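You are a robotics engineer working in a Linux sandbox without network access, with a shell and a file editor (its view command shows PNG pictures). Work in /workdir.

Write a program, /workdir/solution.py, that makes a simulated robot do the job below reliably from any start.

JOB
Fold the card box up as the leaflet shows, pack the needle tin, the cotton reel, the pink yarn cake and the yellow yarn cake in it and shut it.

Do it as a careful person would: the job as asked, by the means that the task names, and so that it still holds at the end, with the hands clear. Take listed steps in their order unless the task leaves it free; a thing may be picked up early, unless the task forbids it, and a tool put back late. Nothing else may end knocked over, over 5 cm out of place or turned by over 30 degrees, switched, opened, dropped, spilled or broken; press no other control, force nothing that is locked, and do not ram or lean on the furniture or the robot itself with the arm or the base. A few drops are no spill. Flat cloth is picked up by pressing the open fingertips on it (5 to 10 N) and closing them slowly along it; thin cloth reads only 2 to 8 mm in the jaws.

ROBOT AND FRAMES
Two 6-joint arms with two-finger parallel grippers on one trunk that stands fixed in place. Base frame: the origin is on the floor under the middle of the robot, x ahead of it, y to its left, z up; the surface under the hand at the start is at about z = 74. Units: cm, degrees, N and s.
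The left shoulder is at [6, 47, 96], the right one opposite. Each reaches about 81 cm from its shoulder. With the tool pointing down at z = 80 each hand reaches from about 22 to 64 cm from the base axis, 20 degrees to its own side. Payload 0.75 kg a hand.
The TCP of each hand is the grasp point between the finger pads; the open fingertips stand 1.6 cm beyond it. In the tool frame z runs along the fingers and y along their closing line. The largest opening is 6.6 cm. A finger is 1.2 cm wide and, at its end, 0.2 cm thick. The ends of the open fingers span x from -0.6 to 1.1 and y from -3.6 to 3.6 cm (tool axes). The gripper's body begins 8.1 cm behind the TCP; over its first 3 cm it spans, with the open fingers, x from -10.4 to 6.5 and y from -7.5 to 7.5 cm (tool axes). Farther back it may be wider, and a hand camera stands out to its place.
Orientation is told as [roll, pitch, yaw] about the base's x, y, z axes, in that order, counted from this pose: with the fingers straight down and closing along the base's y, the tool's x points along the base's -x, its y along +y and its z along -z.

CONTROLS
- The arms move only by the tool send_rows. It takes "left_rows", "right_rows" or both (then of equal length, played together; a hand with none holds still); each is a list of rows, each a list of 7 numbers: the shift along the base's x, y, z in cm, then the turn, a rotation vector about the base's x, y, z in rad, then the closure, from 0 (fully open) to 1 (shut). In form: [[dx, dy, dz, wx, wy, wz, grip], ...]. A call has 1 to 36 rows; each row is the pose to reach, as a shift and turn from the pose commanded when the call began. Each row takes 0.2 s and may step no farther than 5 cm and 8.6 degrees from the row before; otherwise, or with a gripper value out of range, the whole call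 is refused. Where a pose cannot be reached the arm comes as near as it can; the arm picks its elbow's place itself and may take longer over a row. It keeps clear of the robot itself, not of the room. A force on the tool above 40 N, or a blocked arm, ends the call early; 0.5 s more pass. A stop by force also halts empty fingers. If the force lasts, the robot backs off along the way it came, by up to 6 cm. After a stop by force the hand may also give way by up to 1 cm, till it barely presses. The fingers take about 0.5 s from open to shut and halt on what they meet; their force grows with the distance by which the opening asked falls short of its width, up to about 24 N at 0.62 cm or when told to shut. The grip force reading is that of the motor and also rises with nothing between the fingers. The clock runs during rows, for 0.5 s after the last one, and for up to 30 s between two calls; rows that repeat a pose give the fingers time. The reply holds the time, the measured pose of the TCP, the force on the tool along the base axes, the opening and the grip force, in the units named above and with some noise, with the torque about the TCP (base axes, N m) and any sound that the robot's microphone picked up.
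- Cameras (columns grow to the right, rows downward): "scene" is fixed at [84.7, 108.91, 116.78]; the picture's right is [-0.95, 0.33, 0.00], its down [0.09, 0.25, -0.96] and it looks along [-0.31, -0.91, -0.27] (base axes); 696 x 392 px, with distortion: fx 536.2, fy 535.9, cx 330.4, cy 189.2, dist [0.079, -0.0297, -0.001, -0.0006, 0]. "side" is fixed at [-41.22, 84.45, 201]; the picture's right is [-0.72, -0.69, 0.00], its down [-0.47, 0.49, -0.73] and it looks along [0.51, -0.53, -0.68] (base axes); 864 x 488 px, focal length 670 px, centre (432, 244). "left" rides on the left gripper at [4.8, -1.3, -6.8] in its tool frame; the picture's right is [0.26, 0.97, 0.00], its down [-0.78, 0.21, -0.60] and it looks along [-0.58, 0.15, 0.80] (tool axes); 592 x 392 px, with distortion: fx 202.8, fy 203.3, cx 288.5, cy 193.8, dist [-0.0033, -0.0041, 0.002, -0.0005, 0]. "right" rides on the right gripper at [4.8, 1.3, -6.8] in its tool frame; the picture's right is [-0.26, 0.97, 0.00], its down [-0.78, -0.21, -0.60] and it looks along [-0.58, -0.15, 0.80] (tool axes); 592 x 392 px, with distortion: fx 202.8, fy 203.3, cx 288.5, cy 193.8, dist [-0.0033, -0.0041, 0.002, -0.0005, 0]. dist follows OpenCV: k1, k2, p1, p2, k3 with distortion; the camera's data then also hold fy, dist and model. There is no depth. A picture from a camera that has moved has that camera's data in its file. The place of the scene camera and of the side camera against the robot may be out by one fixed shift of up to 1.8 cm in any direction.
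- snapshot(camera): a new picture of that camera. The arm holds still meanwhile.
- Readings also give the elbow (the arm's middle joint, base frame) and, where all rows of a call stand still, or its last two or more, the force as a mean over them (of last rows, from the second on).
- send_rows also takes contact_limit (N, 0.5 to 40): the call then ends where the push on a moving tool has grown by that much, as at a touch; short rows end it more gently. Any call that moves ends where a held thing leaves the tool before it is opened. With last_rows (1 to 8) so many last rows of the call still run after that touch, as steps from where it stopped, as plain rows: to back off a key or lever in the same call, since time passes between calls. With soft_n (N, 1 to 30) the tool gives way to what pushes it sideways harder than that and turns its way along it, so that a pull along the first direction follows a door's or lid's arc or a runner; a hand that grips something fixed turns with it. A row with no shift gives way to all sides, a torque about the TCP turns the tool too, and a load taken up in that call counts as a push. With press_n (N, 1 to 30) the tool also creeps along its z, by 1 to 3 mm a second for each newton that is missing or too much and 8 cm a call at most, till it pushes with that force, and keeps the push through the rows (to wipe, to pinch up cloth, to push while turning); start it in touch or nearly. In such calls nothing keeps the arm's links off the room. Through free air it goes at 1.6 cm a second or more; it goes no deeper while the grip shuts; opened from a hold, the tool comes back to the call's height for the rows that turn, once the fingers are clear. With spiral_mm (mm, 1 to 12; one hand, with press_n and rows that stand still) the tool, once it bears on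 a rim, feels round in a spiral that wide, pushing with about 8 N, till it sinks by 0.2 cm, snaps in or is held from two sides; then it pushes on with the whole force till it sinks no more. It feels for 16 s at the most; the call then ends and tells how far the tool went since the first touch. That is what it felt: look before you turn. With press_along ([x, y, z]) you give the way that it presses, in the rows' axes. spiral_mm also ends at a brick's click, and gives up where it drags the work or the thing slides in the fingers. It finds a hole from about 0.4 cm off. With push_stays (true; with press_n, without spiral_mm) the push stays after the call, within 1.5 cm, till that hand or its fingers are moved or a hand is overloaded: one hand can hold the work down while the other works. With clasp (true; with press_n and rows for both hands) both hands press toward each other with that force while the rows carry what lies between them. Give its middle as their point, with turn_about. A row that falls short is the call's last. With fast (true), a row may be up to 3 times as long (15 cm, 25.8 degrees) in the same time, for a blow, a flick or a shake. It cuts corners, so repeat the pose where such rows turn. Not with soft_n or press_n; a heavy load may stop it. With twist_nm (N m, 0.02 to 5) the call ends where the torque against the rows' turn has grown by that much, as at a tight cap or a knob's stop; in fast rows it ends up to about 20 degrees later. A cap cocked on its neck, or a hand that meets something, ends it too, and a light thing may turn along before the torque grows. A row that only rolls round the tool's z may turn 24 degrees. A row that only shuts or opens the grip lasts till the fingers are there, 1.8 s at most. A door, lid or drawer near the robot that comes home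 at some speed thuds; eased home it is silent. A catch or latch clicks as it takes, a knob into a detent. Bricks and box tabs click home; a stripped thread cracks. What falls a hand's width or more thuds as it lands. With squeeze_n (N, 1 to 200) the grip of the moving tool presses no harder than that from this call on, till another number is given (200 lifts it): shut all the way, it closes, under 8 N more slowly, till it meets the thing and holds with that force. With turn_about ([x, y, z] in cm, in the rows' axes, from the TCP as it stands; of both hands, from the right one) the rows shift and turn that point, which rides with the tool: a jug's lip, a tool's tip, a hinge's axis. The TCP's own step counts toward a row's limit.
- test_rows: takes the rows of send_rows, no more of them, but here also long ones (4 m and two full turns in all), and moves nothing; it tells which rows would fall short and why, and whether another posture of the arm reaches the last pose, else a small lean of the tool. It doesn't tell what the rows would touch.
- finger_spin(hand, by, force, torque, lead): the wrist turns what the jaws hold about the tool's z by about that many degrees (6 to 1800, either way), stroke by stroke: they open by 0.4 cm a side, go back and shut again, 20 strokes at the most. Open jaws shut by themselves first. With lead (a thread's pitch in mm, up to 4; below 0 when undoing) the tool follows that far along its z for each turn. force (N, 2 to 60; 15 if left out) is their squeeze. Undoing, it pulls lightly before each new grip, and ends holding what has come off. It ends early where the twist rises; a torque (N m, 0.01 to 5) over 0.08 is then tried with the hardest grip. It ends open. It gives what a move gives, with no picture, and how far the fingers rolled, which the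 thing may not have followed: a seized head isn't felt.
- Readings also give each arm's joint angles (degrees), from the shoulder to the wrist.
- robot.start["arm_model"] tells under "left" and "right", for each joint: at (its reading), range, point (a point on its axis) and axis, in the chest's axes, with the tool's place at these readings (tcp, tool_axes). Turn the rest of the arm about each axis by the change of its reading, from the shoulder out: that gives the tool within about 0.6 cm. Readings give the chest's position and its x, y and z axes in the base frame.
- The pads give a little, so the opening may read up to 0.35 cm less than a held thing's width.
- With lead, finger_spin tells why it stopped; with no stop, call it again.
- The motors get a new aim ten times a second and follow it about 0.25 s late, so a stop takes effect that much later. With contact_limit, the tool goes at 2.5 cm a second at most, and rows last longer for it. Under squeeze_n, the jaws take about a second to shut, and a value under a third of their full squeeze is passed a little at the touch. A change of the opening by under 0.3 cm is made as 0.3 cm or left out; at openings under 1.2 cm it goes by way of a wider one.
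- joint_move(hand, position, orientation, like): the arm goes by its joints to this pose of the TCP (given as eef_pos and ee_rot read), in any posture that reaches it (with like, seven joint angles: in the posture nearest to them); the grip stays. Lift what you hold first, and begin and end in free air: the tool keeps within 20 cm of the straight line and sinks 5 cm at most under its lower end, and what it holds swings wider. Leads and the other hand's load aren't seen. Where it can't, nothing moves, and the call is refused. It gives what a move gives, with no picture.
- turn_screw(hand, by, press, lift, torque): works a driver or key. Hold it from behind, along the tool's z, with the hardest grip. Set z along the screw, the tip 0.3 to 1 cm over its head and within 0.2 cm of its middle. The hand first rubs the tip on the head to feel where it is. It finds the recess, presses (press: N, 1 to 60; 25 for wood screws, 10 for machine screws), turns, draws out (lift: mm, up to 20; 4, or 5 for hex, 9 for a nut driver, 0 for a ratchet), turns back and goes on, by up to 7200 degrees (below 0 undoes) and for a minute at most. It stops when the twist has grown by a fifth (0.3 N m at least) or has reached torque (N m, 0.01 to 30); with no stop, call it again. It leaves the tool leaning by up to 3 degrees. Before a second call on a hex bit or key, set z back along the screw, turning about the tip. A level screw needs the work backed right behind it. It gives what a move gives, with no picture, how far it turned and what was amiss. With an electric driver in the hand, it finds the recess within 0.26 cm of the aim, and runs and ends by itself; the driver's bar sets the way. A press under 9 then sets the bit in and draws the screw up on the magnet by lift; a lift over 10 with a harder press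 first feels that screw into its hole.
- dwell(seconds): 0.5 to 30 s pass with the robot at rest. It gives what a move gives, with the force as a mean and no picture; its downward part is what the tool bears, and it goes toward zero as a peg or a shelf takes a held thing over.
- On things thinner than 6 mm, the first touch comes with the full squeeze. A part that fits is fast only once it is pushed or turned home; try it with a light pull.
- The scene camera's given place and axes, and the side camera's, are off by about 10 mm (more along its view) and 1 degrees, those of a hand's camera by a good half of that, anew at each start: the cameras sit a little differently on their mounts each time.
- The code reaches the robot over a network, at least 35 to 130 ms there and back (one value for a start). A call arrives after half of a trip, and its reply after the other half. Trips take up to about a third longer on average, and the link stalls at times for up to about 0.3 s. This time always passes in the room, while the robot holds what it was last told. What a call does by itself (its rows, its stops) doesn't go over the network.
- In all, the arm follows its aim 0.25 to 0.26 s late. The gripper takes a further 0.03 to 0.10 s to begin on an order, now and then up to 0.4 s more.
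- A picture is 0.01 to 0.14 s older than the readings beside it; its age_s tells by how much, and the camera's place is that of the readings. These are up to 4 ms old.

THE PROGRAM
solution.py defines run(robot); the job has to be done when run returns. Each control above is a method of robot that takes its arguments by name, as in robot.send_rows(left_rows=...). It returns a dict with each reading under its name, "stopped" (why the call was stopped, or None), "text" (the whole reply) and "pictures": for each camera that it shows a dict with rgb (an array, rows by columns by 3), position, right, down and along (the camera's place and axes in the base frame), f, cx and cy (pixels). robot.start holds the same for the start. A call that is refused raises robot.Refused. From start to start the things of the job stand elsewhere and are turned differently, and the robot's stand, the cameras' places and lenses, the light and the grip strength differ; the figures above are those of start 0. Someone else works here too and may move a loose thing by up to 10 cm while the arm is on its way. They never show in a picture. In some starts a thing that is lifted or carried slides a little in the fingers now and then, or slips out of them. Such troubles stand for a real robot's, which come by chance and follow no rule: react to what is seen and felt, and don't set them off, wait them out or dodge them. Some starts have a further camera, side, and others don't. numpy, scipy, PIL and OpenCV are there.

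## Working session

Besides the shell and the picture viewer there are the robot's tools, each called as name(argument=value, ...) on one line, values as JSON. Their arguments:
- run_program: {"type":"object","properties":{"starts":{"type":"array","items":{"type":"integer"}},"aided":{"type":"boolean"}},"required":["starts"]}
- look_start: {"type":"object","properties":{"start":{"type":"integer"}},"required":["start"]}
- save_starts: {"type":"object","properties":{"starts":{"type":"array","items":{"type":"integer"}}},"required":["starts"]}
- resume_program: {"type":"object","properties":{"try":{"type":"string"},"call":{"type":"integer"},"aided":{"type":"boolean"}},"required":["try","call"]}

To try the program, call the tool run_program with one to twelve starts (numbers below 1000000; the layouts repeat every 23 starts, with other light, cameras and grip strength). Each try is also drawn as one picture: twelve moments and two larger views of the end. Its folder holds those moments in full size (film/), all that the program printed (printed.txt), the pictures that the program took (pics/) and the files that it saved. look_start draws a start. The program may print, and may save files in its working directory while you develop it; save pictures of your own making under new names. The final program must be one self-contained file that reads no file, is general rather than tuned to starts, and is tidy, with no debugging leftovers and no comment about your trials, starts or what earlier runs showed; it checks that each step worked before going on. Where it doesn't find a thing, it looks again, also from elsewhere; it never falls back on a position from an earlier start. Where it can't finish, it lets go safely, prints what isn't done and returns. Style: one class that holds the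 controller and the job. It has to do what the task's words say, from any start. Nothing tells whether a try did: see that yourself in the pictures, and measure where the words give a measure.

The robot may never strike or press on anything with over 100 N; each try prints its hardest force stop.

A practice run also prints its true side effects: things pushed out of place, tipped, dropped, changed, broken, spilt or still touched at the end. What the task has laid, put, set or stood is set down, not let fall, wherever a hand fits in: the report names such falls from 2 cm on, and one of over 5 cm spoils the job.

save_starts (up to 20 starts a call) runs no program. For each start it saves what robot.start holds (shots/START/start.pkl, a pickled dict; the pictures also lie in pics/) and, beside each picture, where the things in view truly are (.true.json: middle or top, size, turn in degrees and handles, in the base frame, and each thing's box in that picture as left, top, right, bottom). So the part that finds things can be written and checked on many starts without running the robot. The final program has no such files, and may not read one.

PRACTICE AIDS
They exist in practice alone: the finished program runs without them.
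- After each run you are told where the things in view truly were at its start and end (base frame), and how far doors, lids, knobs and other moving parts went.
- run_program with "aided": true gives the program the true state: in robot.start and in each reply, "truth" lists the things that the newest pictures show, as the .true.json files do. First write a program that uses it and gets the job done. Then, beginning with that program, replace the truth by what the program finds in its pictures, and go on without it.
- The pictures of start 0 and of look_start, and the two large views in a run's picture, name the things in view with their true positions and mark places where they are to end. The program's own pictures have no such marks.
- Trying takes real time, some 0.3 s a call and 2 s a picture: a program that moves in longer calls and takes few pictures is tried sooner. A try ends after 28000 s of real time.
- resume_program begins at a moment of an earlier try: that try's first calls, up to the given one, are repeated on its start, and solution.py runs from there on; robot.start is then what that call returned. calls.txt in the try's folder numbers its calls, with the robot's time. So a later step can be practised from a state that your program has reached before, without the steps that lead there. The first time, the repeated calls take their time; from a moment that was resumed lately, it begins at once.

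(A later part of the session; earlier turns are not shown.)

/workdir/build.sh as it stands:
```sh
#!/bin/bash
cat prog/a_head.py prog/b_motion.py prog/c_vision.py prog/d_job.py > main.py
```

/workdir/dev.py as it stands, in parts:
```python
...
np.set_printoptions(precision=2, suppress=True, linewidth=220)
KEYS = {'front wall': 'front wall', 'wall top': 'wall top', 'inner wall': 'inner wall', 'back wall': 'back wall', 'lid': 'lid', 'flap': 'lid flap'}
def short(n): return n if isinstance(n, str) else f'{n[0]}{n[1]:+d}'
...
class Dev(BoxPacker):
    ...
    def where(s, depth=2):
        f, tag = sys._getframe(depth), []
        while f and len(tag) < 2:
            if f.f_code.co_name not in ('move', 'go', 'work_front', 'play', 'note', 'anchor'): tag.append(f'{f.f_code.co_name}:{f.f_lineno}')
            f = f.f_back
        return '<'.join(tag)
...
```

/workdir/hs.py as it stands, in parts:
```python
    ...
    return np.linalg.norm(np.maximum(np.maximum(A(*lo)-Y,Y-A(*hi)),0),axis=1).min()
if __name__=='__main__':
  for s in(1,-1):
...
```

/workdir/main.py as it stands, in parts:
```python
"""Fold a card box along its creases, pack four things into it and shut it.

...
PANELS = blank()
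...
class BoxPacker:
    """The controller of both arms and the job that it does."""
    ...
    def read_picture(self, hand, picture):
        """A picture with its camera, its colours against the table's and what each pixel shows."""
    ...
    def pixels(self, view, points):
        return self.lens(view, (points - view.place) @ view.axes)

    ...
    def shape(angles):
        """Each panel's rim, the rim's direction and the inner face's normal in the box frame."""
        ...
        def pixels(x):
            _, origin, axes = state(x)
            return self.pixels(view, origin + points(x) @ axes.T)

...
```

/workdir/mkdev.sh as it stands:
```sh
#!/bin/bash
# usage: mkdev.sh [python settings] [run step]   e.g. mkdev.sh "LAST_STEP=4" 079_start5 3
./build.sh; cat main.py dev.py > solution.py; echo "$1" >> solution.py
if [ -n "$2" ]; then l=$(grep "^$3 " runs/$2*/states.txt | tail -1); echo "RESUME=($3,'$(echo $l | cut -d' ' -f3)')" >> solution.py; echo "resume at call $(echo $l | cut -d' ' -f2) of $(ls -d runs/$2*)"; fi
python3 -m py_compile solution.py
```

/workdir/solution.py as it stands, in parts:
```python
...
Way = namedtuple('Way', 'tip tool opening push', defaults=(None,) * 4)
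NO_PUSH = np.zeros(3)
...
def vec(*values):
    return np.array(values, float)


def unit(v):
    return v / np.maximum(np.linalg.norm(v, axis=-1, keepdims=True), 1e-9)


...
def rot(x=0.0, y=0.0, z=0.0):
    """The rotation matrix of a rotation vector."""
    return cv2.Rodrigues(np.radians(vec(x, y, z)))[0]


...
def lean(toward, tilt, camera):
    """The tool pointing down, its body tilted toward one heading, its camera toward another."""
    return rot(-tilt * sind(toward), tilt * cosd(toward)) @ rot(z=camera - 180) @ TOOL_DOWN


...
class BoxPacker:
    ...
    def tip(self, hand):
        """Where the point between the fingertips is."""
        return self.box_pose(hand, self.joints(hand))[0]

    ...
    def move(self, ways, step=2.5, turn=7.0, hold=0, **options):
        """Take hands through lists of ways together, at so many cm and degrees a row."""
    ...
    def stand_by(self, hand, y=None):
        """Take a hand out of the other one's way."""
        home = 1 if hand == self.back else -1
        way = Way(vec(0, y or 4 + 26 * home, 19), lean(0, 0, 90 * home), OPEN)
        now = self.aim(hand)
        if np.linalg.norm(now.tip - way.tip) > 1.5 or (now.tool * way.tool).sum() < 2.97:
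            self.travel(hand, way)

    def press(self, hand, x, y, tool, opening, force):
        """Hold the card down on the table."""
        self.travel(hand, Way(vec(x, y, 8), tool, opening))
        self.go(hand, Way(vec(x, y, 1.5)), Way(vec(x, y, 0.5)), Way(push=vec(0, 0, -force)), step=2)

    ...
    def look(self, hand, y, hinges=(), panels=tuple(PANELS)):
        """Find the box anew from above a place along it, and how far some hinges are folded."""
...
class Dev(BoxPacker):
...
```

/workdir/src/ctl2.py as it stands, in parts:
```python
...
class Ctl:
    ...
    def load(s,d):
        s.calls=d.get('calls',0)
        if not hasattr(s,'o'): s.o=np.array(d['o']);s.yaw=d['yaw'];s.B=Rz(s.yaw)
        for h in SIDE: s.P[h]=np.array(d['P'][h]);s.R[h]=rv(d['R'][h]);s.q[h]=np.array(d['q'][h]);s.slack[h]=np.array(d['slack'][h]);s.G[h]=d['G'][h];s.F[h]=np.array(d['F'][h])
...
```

```bash
cd /workdir && sed -n '/^\[199 /,$p' runs/079_start0/log.txt | grep -v "travel:3[56][0-9]<stand" | cut -c1-210 | head -75
```

```text
[199 387s] LOOK ok=True share 0.92 n=133 sig [0.03 0.03 0.1 ] box [38.63 -2.81 73.79] err [-0.07 -0.41] yaw -3.5 err -0.5 side-1 0±10.0/0.1
[199 387s] MISHAP until:745 | act:981 | bring_box:900 the box does not slide into place
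[200 389s] back_off:380<back_off:1497     
[201 390s] back_off:382<back_off:1497     
[202 391s] back_off:380<back_off:1497     
[203 392s] back_off:382<back_off:1497     
[204 393s] travel:359<look:586     
[205 393s] LOOK ok=True share 0.91 n=133 sig [0.03 0.03 0.1 ] box [38.66 -2.85 73.79] err [-0.04 -0.45] yaw -3.6 err -0.6 side-1 0±10.0/0.1
[206 397s] travel:359<press:371  R[ 0.1 -2.5  8.1] d[ 0.1 -0.   0.1] F[1. 1. 3.] o4.5    
[207 399s] press:372<bring_box:892  R[ 0.  -2.5  0.5] d[ 0. -0. -0.] F[-3. -8.  8.] o4.51    
[208 400s] bring_box:895<act:981  R[-1.8 -1.3  0.5] d[-1.   0.7 -0. ] F[5. 1. 7.] o4.53    
[209 402s] bring_box:896<act:981  R[-1.2 -1.6  8.3] d[-0.4  0.4 -0.2] F[-0.  2. -4.] o4.5    
[211 408s] travel:359<look:586     
[212 408s] LOOK ok=True share 0.95 n=127 sig [0.03 0.03 0.11] box [37.46 -1.92 73.79] err [-0.04 -0.52] yaw -4.1 err -0.1 side-1 0±10.0/0.1
[213 412s] travel:359<press:371  R[ 0.2 -2.5  8. ] d[ 0.2  0.  -0. ] F[1. 2. 3.] o4.67    
[214 414s] press:372<bring_box:892  R[ 0.1 -2.5  0.5] d[ 0.1  0.  -0. ] F[3. 4. 8.] o4.63    
[215 415s] bring_box:895<act:981  R[ 2.  -3.8  0.4] d[ 1.6 -0.9 -0.1] F[-1.  4.  5.] o4.42    
[216 417s] bring_box:896<act:981  R[ 0.9 -2.9  8.5] d[ 0.4 -0.1  0. ] F[ 0.  2. -6.] o4.39    
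[218 422s] travel:359<look:586     
[219 422s] LOOK ok=True share 0.91 n=128 sig [0.03 0.04 0.1 ] box [38.7  -2.91 73.79] err [-0.1  -0.41] yaw -3.0 err 0.0 side-1 0±10.0/0.1
[220 427s] travel:359<press:371  R[ 0.  -2.4  7.9] d[ 0.   0.1 -0.1] F[ 0. -1.  2.] o4.39    
[221 429s] press:372<bring_box:892  R[-0.1 -2.5  0.4] d[-0.1 -0.  -0.1] F[-3. -5.  9.] o4.38    
[222 430s] bring_box:895<act:981  R[-2.1 -1.3  0.4] d[-1.2  0.7 -0.1] F[ 0. -5.  8.] o4.42    
[223 432s] bring_box:896<act:981  R[-1.1 -1.6  8.6] d[-0.2  0.3  0.1] F[-0.  1. -6.] o4.39    
[225 438s] travel:359<look:586     
[226 438s] LOOK ok=True share 0.91 n=126 sig [0.03 0.03 0.12] box [37.44 -1.87 73.79] err [-0.06 -0.37] yaw -3.3 err -0.3 side-1 0±10.0/0.2
[227 442s] travel:359<press:371  R[ 0.1 -2.5  7.9] d[ 0.1  0.  -0.1] F[ 0. -1.  2.] o4.49    
[228 444s] press:372<bring_box:892  R[ 0.  -2.4  0.4] d[ 0.   0.1 -0.1] F[-1. -3. 10.] o4.46    
[229 445s] bring_box:895<act:981  R[ 1.9 -3.8  0.5] d[ 1.5 -0.9  0. ] F[ 2. 10.  2.] o4.52    
[230 447s] bring_box:896<act:981  R[ 0.8 -3.1  8.7] d[ 0.4 -0.2  0.2] F[ 1. -0. -5.] o4.49    
[232 452s] travel:359<look:586     
[233 452s] LOOK ok=True share 0.90 n=128 sig [0.03 0.03 0.11] box [38.76 -3.   73.79] err [ 0.06 -0.5 ] yaw -2.4 err -0.4 side-1 0±10.0/0.2
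[234 454s] travel:359<fold_flank:945  R[-10.7  -1.9   9.2] d[ 0.   0.1 -0. ] F[ -4. -10.   2.] o6.49    
[235 457s] travel:359<press:371  L[ 3.2 -0.7  7.8] d[-0.3  0.3 -0.2] F[-9.  9.  3.] o0.0 R[-10.6  -1.9   9.1] d[ 0.   0.1 -0.1] F[-2. -7.  1.] o6.49    
[236 460s] press:372<fold_flank:947  L[ 3.5 -1.   0.6] d[-0.  -0.   0.1] F[-1. -0. 14.] o0.0 R[-10.6  -1.8   9.2] d[ 0.1  0.2 -0. ] F[-1. -6.  2.] o6.49    
[237 462s] lift:929<fold_flank:949  L[ 3.5 -1.   0.7] d[ 0.  -0.   0.2] F[-1. -0. 16.] o0.0 R[-10.8  -1.9   0.6] d[-0.1  0.1  0.1] F[1. 1. 4.] o6.49    
[238 463s] lift:932<fold_flank:949  L[ 3.5 -1.   0.7] d[0.  0.  0.2] F[-1. -0. 15.] o0.0 R[-10.9  -1.9   0.3] d[-0.2  0.1  0.1] F[-4. -7.  6.] o6.49    
[239 464s] lift:933<fold_flank:949  L[ 3.5 -1.   0.6] d[0.  0.  0.1] F[ 2. -2.  0.] o0.0 R[-9.5 -2.1  0.3] d[ 0.5 -0.1 -0. ] F[1. 1. 0.] o6.49   STOP stopped in row 6 (left hand): the force on the tool passed i
[239 464s] MISHAP until:745 | act:983 | fold_flank:949 | lift:933 | go:926 | move:292 | play:334 a move was stopped
[240 466s] back_off:380<back_off:1497  L[ 3.6 -1.   0.7] d[0.1 0.  0. ] F[-2.  3.  1.] o1.5 R[-9.5 -2.1  0.3] d[0. 0. 0.] F[1. 1. 0.] o6.49    
[241 469s] back_off:382<back_off:1497  R[-9.5 -2.1  0.3] d[-0.1  0.   0. ] F[ 1.  1. -1.] o6.49    
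[242 470s] back_off:380<back_off:1497  R[-9.5 -2.1  0.3] d[-0.1  0.   0. ] F[ 0.  1. -1.] o6.49    
[243 473s] back_off:382<back_off:1497     
[246 478s] travel:357<look:586     
[247 480s] travel:359<look:586     
[248 480s] LOOK ok=True share 0.92 n=133 sig [0.03 0.03 0.1 ] box [39.54 -3.04 73.79] err [ 0.04 -0.44] yaw -0.5 err -0.5 side-1 0±10.0/0.5
[249 484s] travel:359<press:371  R[-0.  -2.5  8.1] d[-0.  -0.   0.1] F[-2. -5.  3.] o4.49    
[250 486s] press:372<bring_box:892  R[-0.1 -2.5  0.4] d[-0.1 -0.  -0.1] F[-2. -3.  8.] o4.51    
[251 487s] bring_box:895<act:981  R[-3.2 -0.7  0.5] d[-1.4  1.  -0. ] F[10.  7.  2.] o4.52    
[252 489s] bring_box:896<act:981  R[-2.1 -1.4  8.6] d[-0.3  0.4  0.1] F[ 0.  2. -5.] o4.49    
[254 494s] travel:359<look:586     
[255 494s] LOOK ok=True share 0.93 n=141 sig [0.03 0.02 0.1 ] box [37.59 -1.9  73.8 ] err [ 0.09 -0.5 ] yaw -2.8 err -0.8 side-1 0±10.0/0.5
[256 497s] travel:359<fold_flank:945  R[-11.   -2.    9.1] d[-0.3  0.  -0.1] F[ -4. -11.   1.] o6.59    
[257 500s] travel:359<press:371  L[ 3.2 -0.7  7.7] d[-0.3  0.3 -0.3] F[-7.  8.  3.] o0.0 R[-10.9  -1.8   9.2] d[-0.3  0.2 -0. ] F[-2. -9.  2.] o6.59    
[258 502s] press:372<fold_flank:947  L[ 3.5 -0.9  0.6] d[-0.   0.1  0.1] F[-6.  5. 18.] o0.0 R[-10.9  -1.8   9.2] d[-0.2  0.2 -0. ] F[-2. -9.  1.] o6.59    
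[259 504s] lift:929<fold_flank:949  L[ 3.4 -0.8  0.6] d[-0.1  0.2  0.1] F[-4.  5. 18.] o0.0 R[-11.   -1.9   0.5] d[-0.4  0.1 -0. ] F[-0. -0.  4.] o6.59    
[260 505s] lift:932<fold_flank:949  L[ 3.5 -0.9  0.7] d[-0.   0.1  0.2] F[-5.  4. 17.] o0.0 R[-11.   -1.9   0.2] d[-0.4  0.1  0. ] F[1. 1. 6.] o6.59    
[261 507s] lift:933<fold_flank:949  L[ 3.6 -0.8  0.6] d[0.1 0.2 0.1] F[ 9.  2. 15.] o0.0 R[-9.6 -2.2  0.3] d[ 0.4 -0.2 -0. ] F[-16.  -1.  -3.] o6.61    
[262 510s] lift:936<fold_flank:949  L[ 3.6 -0.8  0.6] d[0.1 0.2 0.1] F[ 9.  1. 15.] o0.0 R[-8.7 -2.3  3.3] d[ 0.5 -0.3  0.3] F[-15.  -2.  -2.] o6.6 side-1=35.6   
[263 511s] lift:940<fold_flank:949  L[ 3.6 -0.9  0.7] d[0.1 0.1 0.2] F[-5.  2. 16.] o0.0 R[-10.9  -2.1   1. ] d[-0.1 -0.1  0. ] F[-3. -6.  2.] o6.59 side-1=12.9   
[264 512s] lift:932<fold_flank:949  L[ 3.6 -0.9  0.6] d[0.1 0.1 0.1] F[-4.  3. 18.] o0.0 R[-10.8  -2.2   0.3] d[-0.2 -0.2  0.1] F[ -5. -12.   4.] o6.58    
[265 514s] lift:933<fold_flank:949  L[ 3.6 -0.9  0.6] d[0.1 0.1 0.1] F[ 9.  2. 17.] o0.0 R[-9.2 -2.5  0.5] d[ 0.7 -0.5  0.1] F[-11.  -5.  -4.] o6.6 side-1=14.9   
[266 518s] lift:936<fold_flank:949  L[ 3.6 -0.9  0.7] d[0.1 0.1 0.2] F[ 8.  3. 16.] o0.0 R[-6.8 -2.5  3.7] d[ 1.6 -0.5  0.2] F[-5.  1. -6.] o6.6 side-1=59.7   
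[267 519s] lift:940<fold_flank:949  L[ 3.6 -0.9  0.6] d[0.1 0.1 0.1] F[-1.  0. 18.] o0.0 R[-10.8  -1.7   1.3] d[-0.   0.3  0.3] F[-0. -1.  3.] o6.59 side-1=27.3   
[268 520s] lift:932<fold_flank:949  L[ 3.6 -0.9  0.6] d[0.1 0.1 0.1] F[-1.  1. 18.] o0.0 R[-10.7  -1.8   0.3] d[-0.   0.2  0.1] F[-3. -5.  3.] o6.59    
[269 522s] lift:933<fold_flank:949  L[ 3.6 -0.9  0.7] d[0.1 0.1 0.2] F[ 7.  3. 17.] o0.0 R[-6.9 -2.8  1.2] d[ 3.1 -0.8  0.9] F[-7.  1. -3.] o6.6 side-1=52.2   
[270 526s] lift:936<fold_flank:949  L[ 3.4 -1.   0.6] d[-0.1 -0.   0.1] F[ 6.  4. 17.] o0.0 R[-5.3 -3.6  3. ] d[ 3.1 -1.6 -0.4] F[ -5.   1. -11.] o6.6 side-1=78.0   
[271 527s] lift:940<fold_flank:949  L[ 3.4 -1.   0.6] d[-0.1 -0.   0.1] F[-1. -1. 16.] o0.0 R[-10.8  -1.9   1. ] d[-0.   0.1  0. ] F[-3. -6.  2.] o6.59 side-1=38.4   
[272 528s] lift:932<fold_flank:949  L[ 3.4 -1.   0.6] d[-0.1 -0.   0.1] F[ 0. -1. 17.] o0.0 R[-10.8  -2.    0.2] d[-0.1  0.   0. ] F[ -6. -11.   6.] o6.57    
[273 530s] lift:933<fold_flank:949  L[ 3.4 -1.   0.6] d[-0.1 -0.   0.1] F[ 8.  1. 16.] o0.0 R[-7.6 -2.8  0.5] d[ 2.4 -0.8  0.2] F[-4. -1. -3.] o6.6 side-1=45.9   
[274 534s] lift:936<fold_flank:949  L[ 3.4 -1.   0.6] d[-0.1 -0.   0.1] F[ 6.  2. 15.] o0.0 R[-6.  -3.1  3.4] d[ 2.4 -1.1 -0.1] F[-1.  4. -8.] o6.6 side-1=71.4   
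[275 535s] lift:940<fold_flank:949  L[ 3.3 -1.1  0.6] d[-0.2 -0.1  0.1] F[ 4. -5. 15.] o0.0 R[-11.   -2.2   0.9] d[-0.2 -0.2 -0.1] F[-4. -9.  3.] o6.59 side-1=38.4   
[276 536s] lift:932<fold_flank:949  L[ 3.3 -1.1  0.6] d[-0.2 -0.1  0.1] F[ 2. -5. 15.] o0.0 R[-10.8  -2.    0.3] d[-0.1 -0.   0.1] F[ -6. -11.   7.] o6.56    
[277 538s] lift:933<fold_flank:949  L[ 3.3 -1.1  0.6] d[-0.2 -0.1  0.1] F[ 7.  2. 16.] o0.0 R[-6.  -3.1  0.8] d[ 3.9 -1.1  0.5] F[-3.  1. -3.] o6.6 side-1=64.4   
[278 542s] lift:936<fold_flank:949  L[ 3.2 -1.1  0.5] d[-0.3 -0.1  0. ] F[ 7.  2. 16.] o0.0 R[-5.2 -3.7  3. ] d[ 3.2 -1.7 -0.5] F[ -3.   3. -11.] o6.6 side-1=80.0   
```

View /workdir/runs/079_start0/film.png

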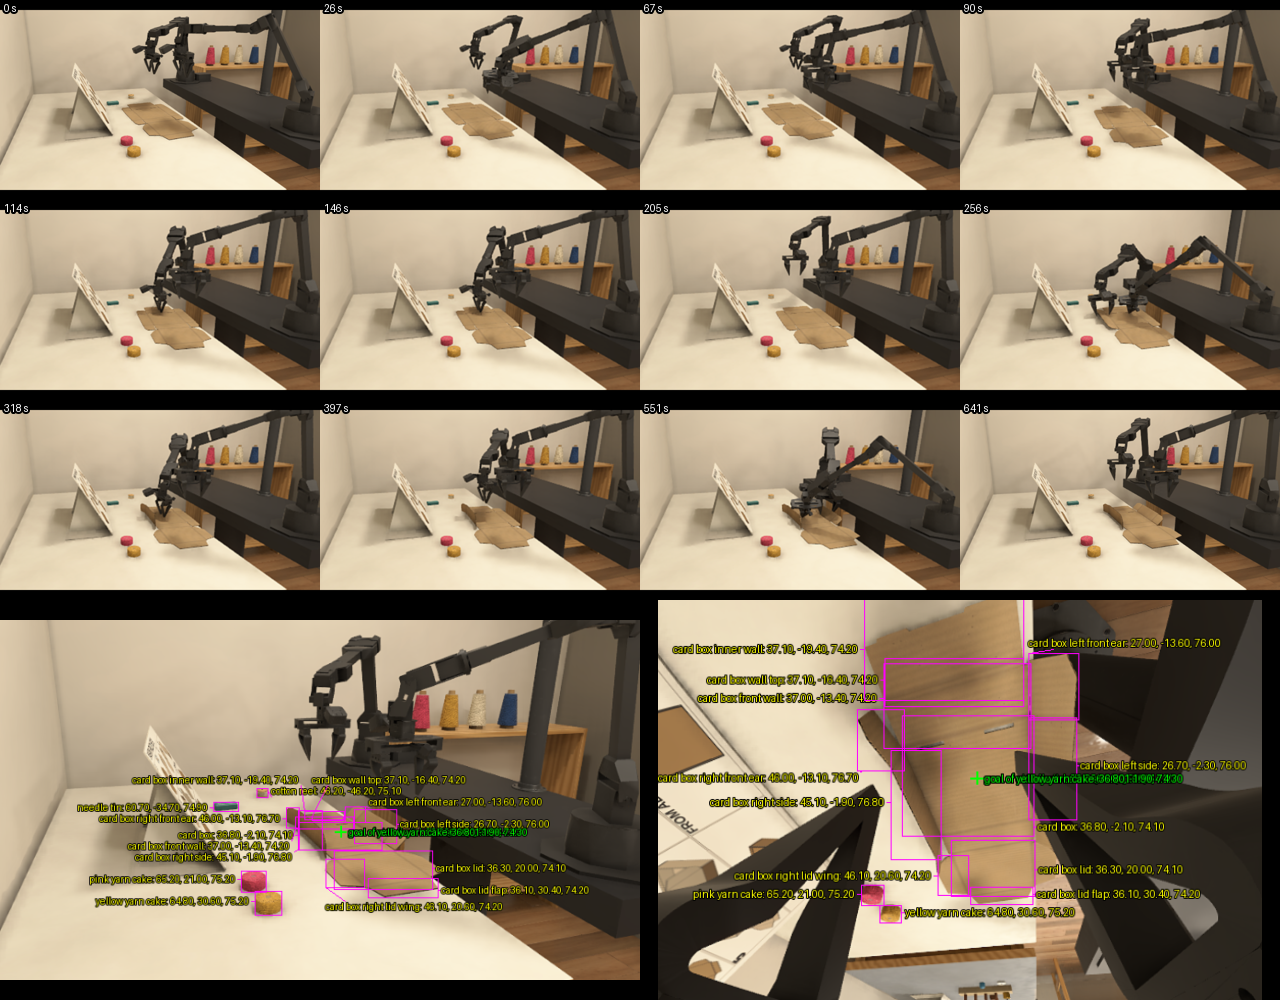

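```bash
cd /workdir && cat > vw.py <<'E'
import sys,pickle,glob
from main import *
np.set_printoptions(precision=2,suppress=True,linewidth=200)
def loadview(f):
    d=pickle.load(open(f,'rb'));p=BoxPacker.__new__(BoxPacker);p.__dict__.update(d['state']);pic=dict(d['pic']);pic['rgb']=cv2.imdecode(pic['rgb'],1)
    p.rgb=pic['rgb'];p.T=d['truth'];p.where=d['where'];p.file=f
    return p,p.read_picture(d['hand'],pic)
KEYS={'flap':'lid flap'}
def tname(p,n):
    if isinstance(n,str): return 'card box '+KEYS.get(n,n)
    return f"card box {'right' if n[1]*p.mirror>0 else 'left'} {'lid wing' if n[0]=='wing' else n[0]}"
def true_angles(p): return {n:p.T.get(tname(p,n),{}).get('now',0) for n in PANELS}
def draw(p,v,angles=None,kinds=False):
    im=p.rgb[:,:,::-1].copy()
    if kinds: im=(im*0.5+np.where(v.kinds[...,None]>0,(0,100,0),np.where(v.kinds[...,None]<0,(100,0,0),(0,0,0)))).astype(np.uint8)
    if angles is not None:
        for part in p.shape(angles).values():
            for x,y in p.pixels(v,p.origin+part.rim@p.axes.T):
                if 0<x<591 and 0<y<391: im[int(y+.5),int(x+.5)]=(0,0,255)
    im=im[::-1,::-1].copy();cv2.putText(im,p.file[5:-4],(5,15),0,0.5,(0,0,255),1);return im
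def sheet(ims,cols,out='v/m.png',sc=1):
    while len(ims)%cols: ims.append(ims[0]*0)
    im=np.vstack([np.hstack(ims[i:i+cols]) for i in range(0,len(ims),cols)]);cv2.imwrite(out,cv2.resize(im,None,fx=sc,fy=sc,interpolation=cv2.INTER_AREA if sc<1 else cv2.INTER_CUBIC))
if __name__=='__main__':
    mode=sys.argv[1];ims=[]
    for f in sys.argv[3:]:
        p,v=loadview(f)
        if 'r' in mode: ims.append(draw(p,v))
        if 'k' in mode: ims.append(draw(p,v,true_angles(p) if 't' in mode else p.angles,True))
        if 'o' in mode: ims.append(draw(p,v,true_angles(p) if 't' in mode else p.angles))
    sheet(ims,int(sys.argv[2]))
E
grep LOOK runs/079_start0/log.txt | tail -4 | cut -c1-200; grep LOOK runs/079_start5/log.txt | tail -3 | cut -c1-200; python3 vw.py rkt 2 $(ls runs/079_start0/view*.pkl | tail -1) $(ls runs/079_start5/view*.pkl | tail -1)
```

```text
[248 480s] LOOK ok=True share 0.92 n=133 sig [0.03 0.03 0.1 ] box [39.54 -3.04 73.79] err [ 0.04 -0.44] yaw -0.5 err -0.5 side-1 0±10.0/0.5
[255 494s] LOOK ok=True share 0.93 n=141 sig [0.03 0.02 0.1 ] box [37.59 -1.9  73.8 ] err [ 0.09 -0.5 ] yaw -2.8 err -0.8 side-1 0±10.0/0.5
[290 565s] LOOK ok=True share 0.91 n=126 sig [0.03 0.03 0.11] box [37.33 -2.38 73.8 ] err [ 0.03 -0.48] yaw 0.3 err -0.7 side-1 0±10.0/41.8
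[325 636s] LOOK ok=True share 0.92 n=124 sig [0.03 0.03 0.11] box [36.81 -2.54 73.8 ] err [ 0.01 -0.44] yaw 0.7 err -0.3 side-1 0±10.0/44.7
[131 229s] LOOK ok=True share 0.99 n=164 sig [0.03 0.03 0.09] box [37.39 -1.73 73.72] err [ 0.39 -0.13] yaw -3.7 err 0.3 side-1 1±1.4/0.1
[139 244s] LOOK ok=True share 0.97 n=166 sig [0.02 0.03 0.08] box [38.77 -2.9  73.72] err [ 0.37 -0.2 ] yaw -2.6 err -0.6 side-1 1±1.5/0.1
[160 293s] LOOK ok=True share 0.98 n=152 sig [0.03 0.03 0.09] box [38.93 -2.1  73.72] err [ 0.43 -0.2 ] yaw -0.9 err 0.1 side-1 86±0.7/86.1
```

View /workdir/v/m.png

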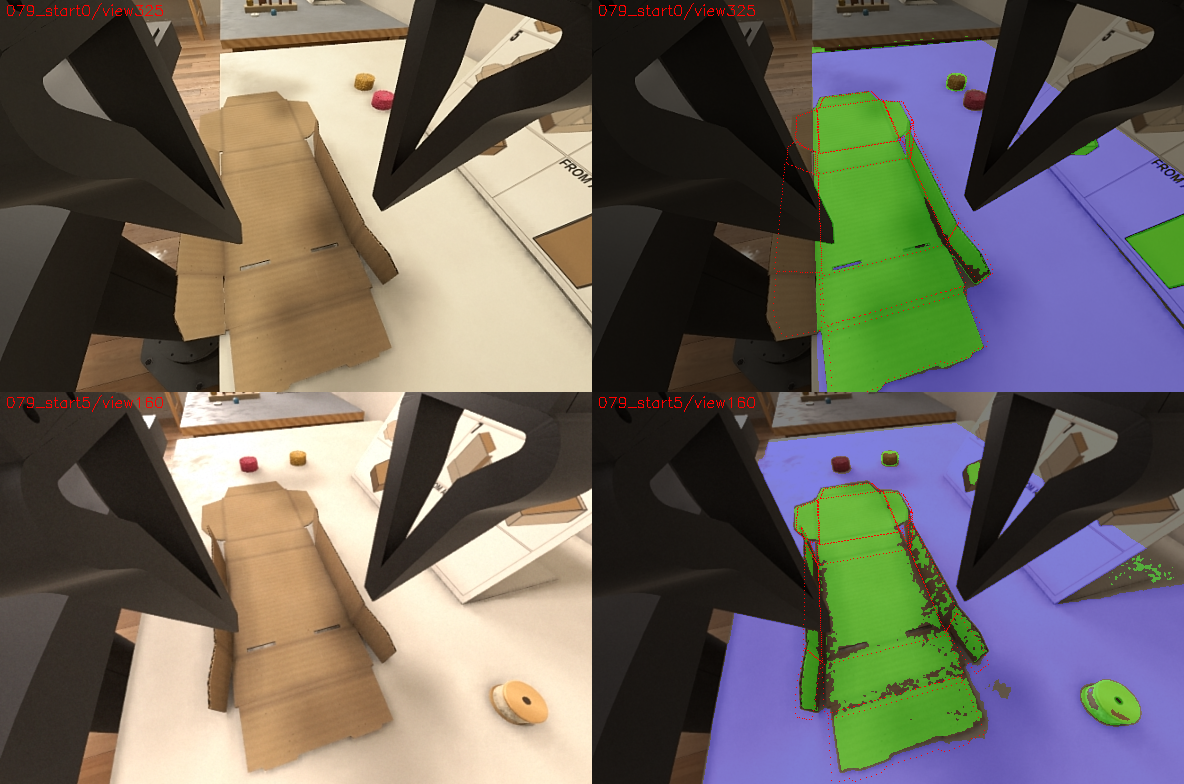

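```bash
cd /workdir && cat > x1.py <<'E'
def drag(s, shift, turn, force, opening, step, ff):
    spots = {s.front: vec(0, -5, 0.45), s.back: vec(0, 18, 0.45)}
    for hand, spot in spots.items():
        s.press(hand, *spot[:2], lean(np.sign(spot[1]) * 90, 25 if not opening else 0, np.sign(spot[1]) * 90), opening, force)
    ways = {}
    for hand, spot in spots.items():
        path = [part * shift + rot(z=part * turn) @ spot for part in np.linspace(0, 1, 5)]
        ways[hand] = [Way(p, push=force * (ff * unit(path[-1] - spot) - vec(0, 0, 1))) for p in path]
    a = {h: s.tip(h) for h in spots}; o, ax = s.origin, s.axes
    s.move(ways, step=step, hold=2)
    b = {h: s.tip(h) for h in spots}
    s.move({h: [Way(push=vec(0, 0, -force)), Way(push=NO_PUSH), Way(ways[h][-1].tip + vec(0, 0, 8))] for h in spots})
    s.origin, s.axes = s.origin + s.axes @ shift * 0.8, s.axes @ rot(z=turn * 0.8)
    s.stand_by(s.back); s.look(s.front, -13)
    print(force, opening, step, ff, [(( b[h] - a[h])[:2].round(1), ((s.origin + s.axes @ spots[h] - o) @ ax - spots[h])[:2].round(1)) for h in spots])
def test(s):
    s.stand_by(s.back); s.look(s.front, -13)
    for i, args in enumerate([(8, 0, 1, 0.17), (4, 0, 1, 0.17), (15, 0, 1, 0.17), (8, 4, 1, 0.17), (8, 0, 0.3, 0.17), (8, 0, 2.5, 0.17)]):
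        k = (-1) ** i
        drag(s, vec(-3, -8, 0) * k, -8 * k, *args)
Dev.steps = lambda s: [('t', partial(test, s))]
E
./mkdev.sh "" 079_start6 3; cat x1.py >> solution.py; grep -h BLANK runs/079*/log.txt | grep -o "edge.*"; sed -n 1,30p t_start.py
```

```text
resume at call 51 of runs/079_start6
edge 28.5 cpu 5
edge 17.0 cpu 5
edge 16.5 cpu 5
import pickle,time,sys
from main import *
from lay import load
np.set_printoptions(precision=2,suppress=True,linewidth=200)
for n in range(23):
    d=pickle.load(open(f'shots/{n}/start.pkl','rb'));T=load(n);b=T['card box']
    p=BoxPacker(SimpleNamespace(start=d));t=time.time()
    views=[p.read_picture(h,d['pictures'][h]) for h in HANDS]
    s=''
    for v in views:
        e,m=p.fit_fingers(v);s+=f' {(abs(m(e))<1).sum()}/{np.median(abs(m(e))):.2f}'
    p.find_blank(views)
    yaw=heading(p.axes[:,1])-90
    fits=[p.fit_box(v,PANELS,floating=True) for v in views]
    s+=f' box {p.origin[:2]-b["centre"][:2]} {wrapped(yaw-b["yaw"]):.1f} '+' '.join(f'{f.share:.2f}/{len(f.points)}' for f in fits)
    for k in THINGS:
        r=sorted([x for v in views for x in p.find_thing(v,k)],key=lambda x:x[1])
        s+=' | '+' '.join(f'{np.linalg.norm(x[0][:2]-T[k]["centre"][:2]):.1f}({x[1]:.1f})' for x in r)
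    print(n,s,f'{time.time()-t:.1f}s')
```

resume_program(try="079_start6", call=51, aided=true)

```text
start 6: the program ran to its end; ended at 160 s after 43 calls; force stops 0; side effects: none; picture: runs/080_start6/film.png
truly, at the start (base frame, cm): card box middle [44.0, -10.1, 74.1], turned 171.0 degrees; needle tin middle [58.7, -46.3, 74.9], turned -111.0 degrees; card box inside top [44.0, -10.2, 74.3], turned 171.0 degrees; cotton reel middle [24.2, -21.4, 75.1], turned 126.0 degrees; pink yarn cake middle [38.4, 36.7, 75.2], turned 55.0 degrees; yellow yarn cake middle [57.1, 36.7, 75.2], turned -28.0 degrees; card box back wall middle [42.2, -21.2, 74.1], turned to -0.0 degrees (shut 90.0, open 0.0); card box right back ear middle [31.6, -19.5, 74.1], turned to 0.0 degrees (shut 90.0, open 0.0); card box right side middle [33.3, -8.4, 74.1], turned to -0.0 degrees (shut 90.0, open 0.0); card box lid middle [40.5, -31.9, 74.1], turned to 0.0 degrees (shut 90.0, open 0.0); card box right lid wing middle [30.8, -30.7, 74.1], turned to 0.0 degrees (shut 90.0, open 0.0); card box left back ear middle [52.9, -22.9, 74.1], turned to 0.0 degrees (shut 90.0, open 0.0); card box left side middle [54.7, -11.7, 74.1], turned to -0.0 degrees (shut 90.0, open 0.0); card box left lid wing middle [50.1, -33.8, 74.1], turned to 0.0 degrees (shut 90.0, open 0.0); card box front wall middle [45.8, 1.1, 74.1], turned to -0.0 degrees (shut 90.0, open 0.0); card box right front ear middle [35.1, 2.7, 74.1], turned to -0.0 degrees (shut 90.0, open 0.0)
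truly, at the end (base frame, cm): card box middle [44.6, -2.2, 74.2], turned 178.0 degrees; needle tin middle [58.7, -46.3, 74.9], turned -111.0 degrees; card box inside top [44.6, -2.4, 74.3], turned 178.0 degrees; cotton reel middle [30.0, -48.2, 75.1], turned 126.0 degrees; pink yarn cake middle [38.4, 36.7, 75.2], turned 55.0 degrees; yellow yarn cake middle [57.1, 36.7, 75.2], turned -28.0 degrees; card box lid middle [44.0, -24.3, 74.1], turned to 0.0 degrees (shut 90.0, open 0.0); card box back wall middle [44.3, -13.5, 74.2], turned to -0.0 degrees (shut 90.0, open 0.0); card box front wall middle [45.0, 9.1, 74.2], turned to 0.0 degrees (shut 90.0, open 0.0); card box wall top middle [45.1, 12.1, 74.2], turned to 0.0 degrees (shut 90.0, open 0.0); card box right lid wing middle [34.2, -24.4, 74.2], turned to 0.9 degrees (shut 90.0, open 0.0); card box left lid wing middle [53.7, -25.0, 74.2], turned to 0.7 degrees (shut 90.0, open 0.0); card box right back ear middle [33.5, -13.1, 74.2], turned to 0.0 degrees (shut 90.0, open 0.0); card box right side middle [33.8, -1.9, 74.2], turned to 0.2 degrees (shut 90.0, open 0.0); card box left side middle [55.5, -2.5, 74.2], turned to 0.2 degrees (shut 90.0, open 0.0); card box left back ear middle [55.1, -13.8, 74.2], turned to 0.1 degrees (shut 90.0, open 0.0)
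truly, parts that move: card box back wall turns from 90 (shut) to 0 (open) degrees: -0 at the start, -0 to -0 on the way, -0 at the end; card box right back ear turns from 90 (shut) to 0 (open) degrees: 0 at the start, 0 to 0 on the way, 0 at the end; card box right side turns from 90 (shut) to 0 (open) degrees: -0 at the start, -0 to 0.3 on the way, 0.2 at the end; card box lid turns from 90 (shut) to 0 (open) degrees: 0 at the start, 0 to 0.1 on the way, 0 at the end; card box right lid wing turns from 90 (shut) to 0 (open) degrees: 0 at the start, 0 to 0.9 on the way, 0.9 at the end; card box left back ear turns from 90 (shut) to 0 (open) degrees: 0 at the start, 0 to 0.1 on the way, 0.1 at the end; card box left side turns from 90 (shut) to 0 (open) degrees: -0 at the start, -0 to 0.2 on the way, 0.2 at the end; card box left lid wing turns from 90 (shut) to 0 (open) degrees: 0 at the start, 0 to 0.7 on the way, 0.7 at the end
8 0 1 0.17 [(array([-3.4, -8.2]), array([-2.5, -7. ])), (array([-0.2, -7.9]), array([-0.2, -7.1]))]
4 0 1 0.17 [(array([3.9, 7.7]), array([2.8, 6.3])), (array([0.6, 7.9]), array([1. , 6.2]))]
15 0 1 0.17 [(array([-3.3, -8.6]), array([-2.2, -6.9])), (array([-0.2, -7.5]), array([-0.1, -7. ]))]
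[90] MISHAP run:1406 | test:1542 | drag:1532 | move:281 | <genexpr>:281 | joints_for:204 a place is out of reach
Not done, as a place is out of reach: t
t=160
```

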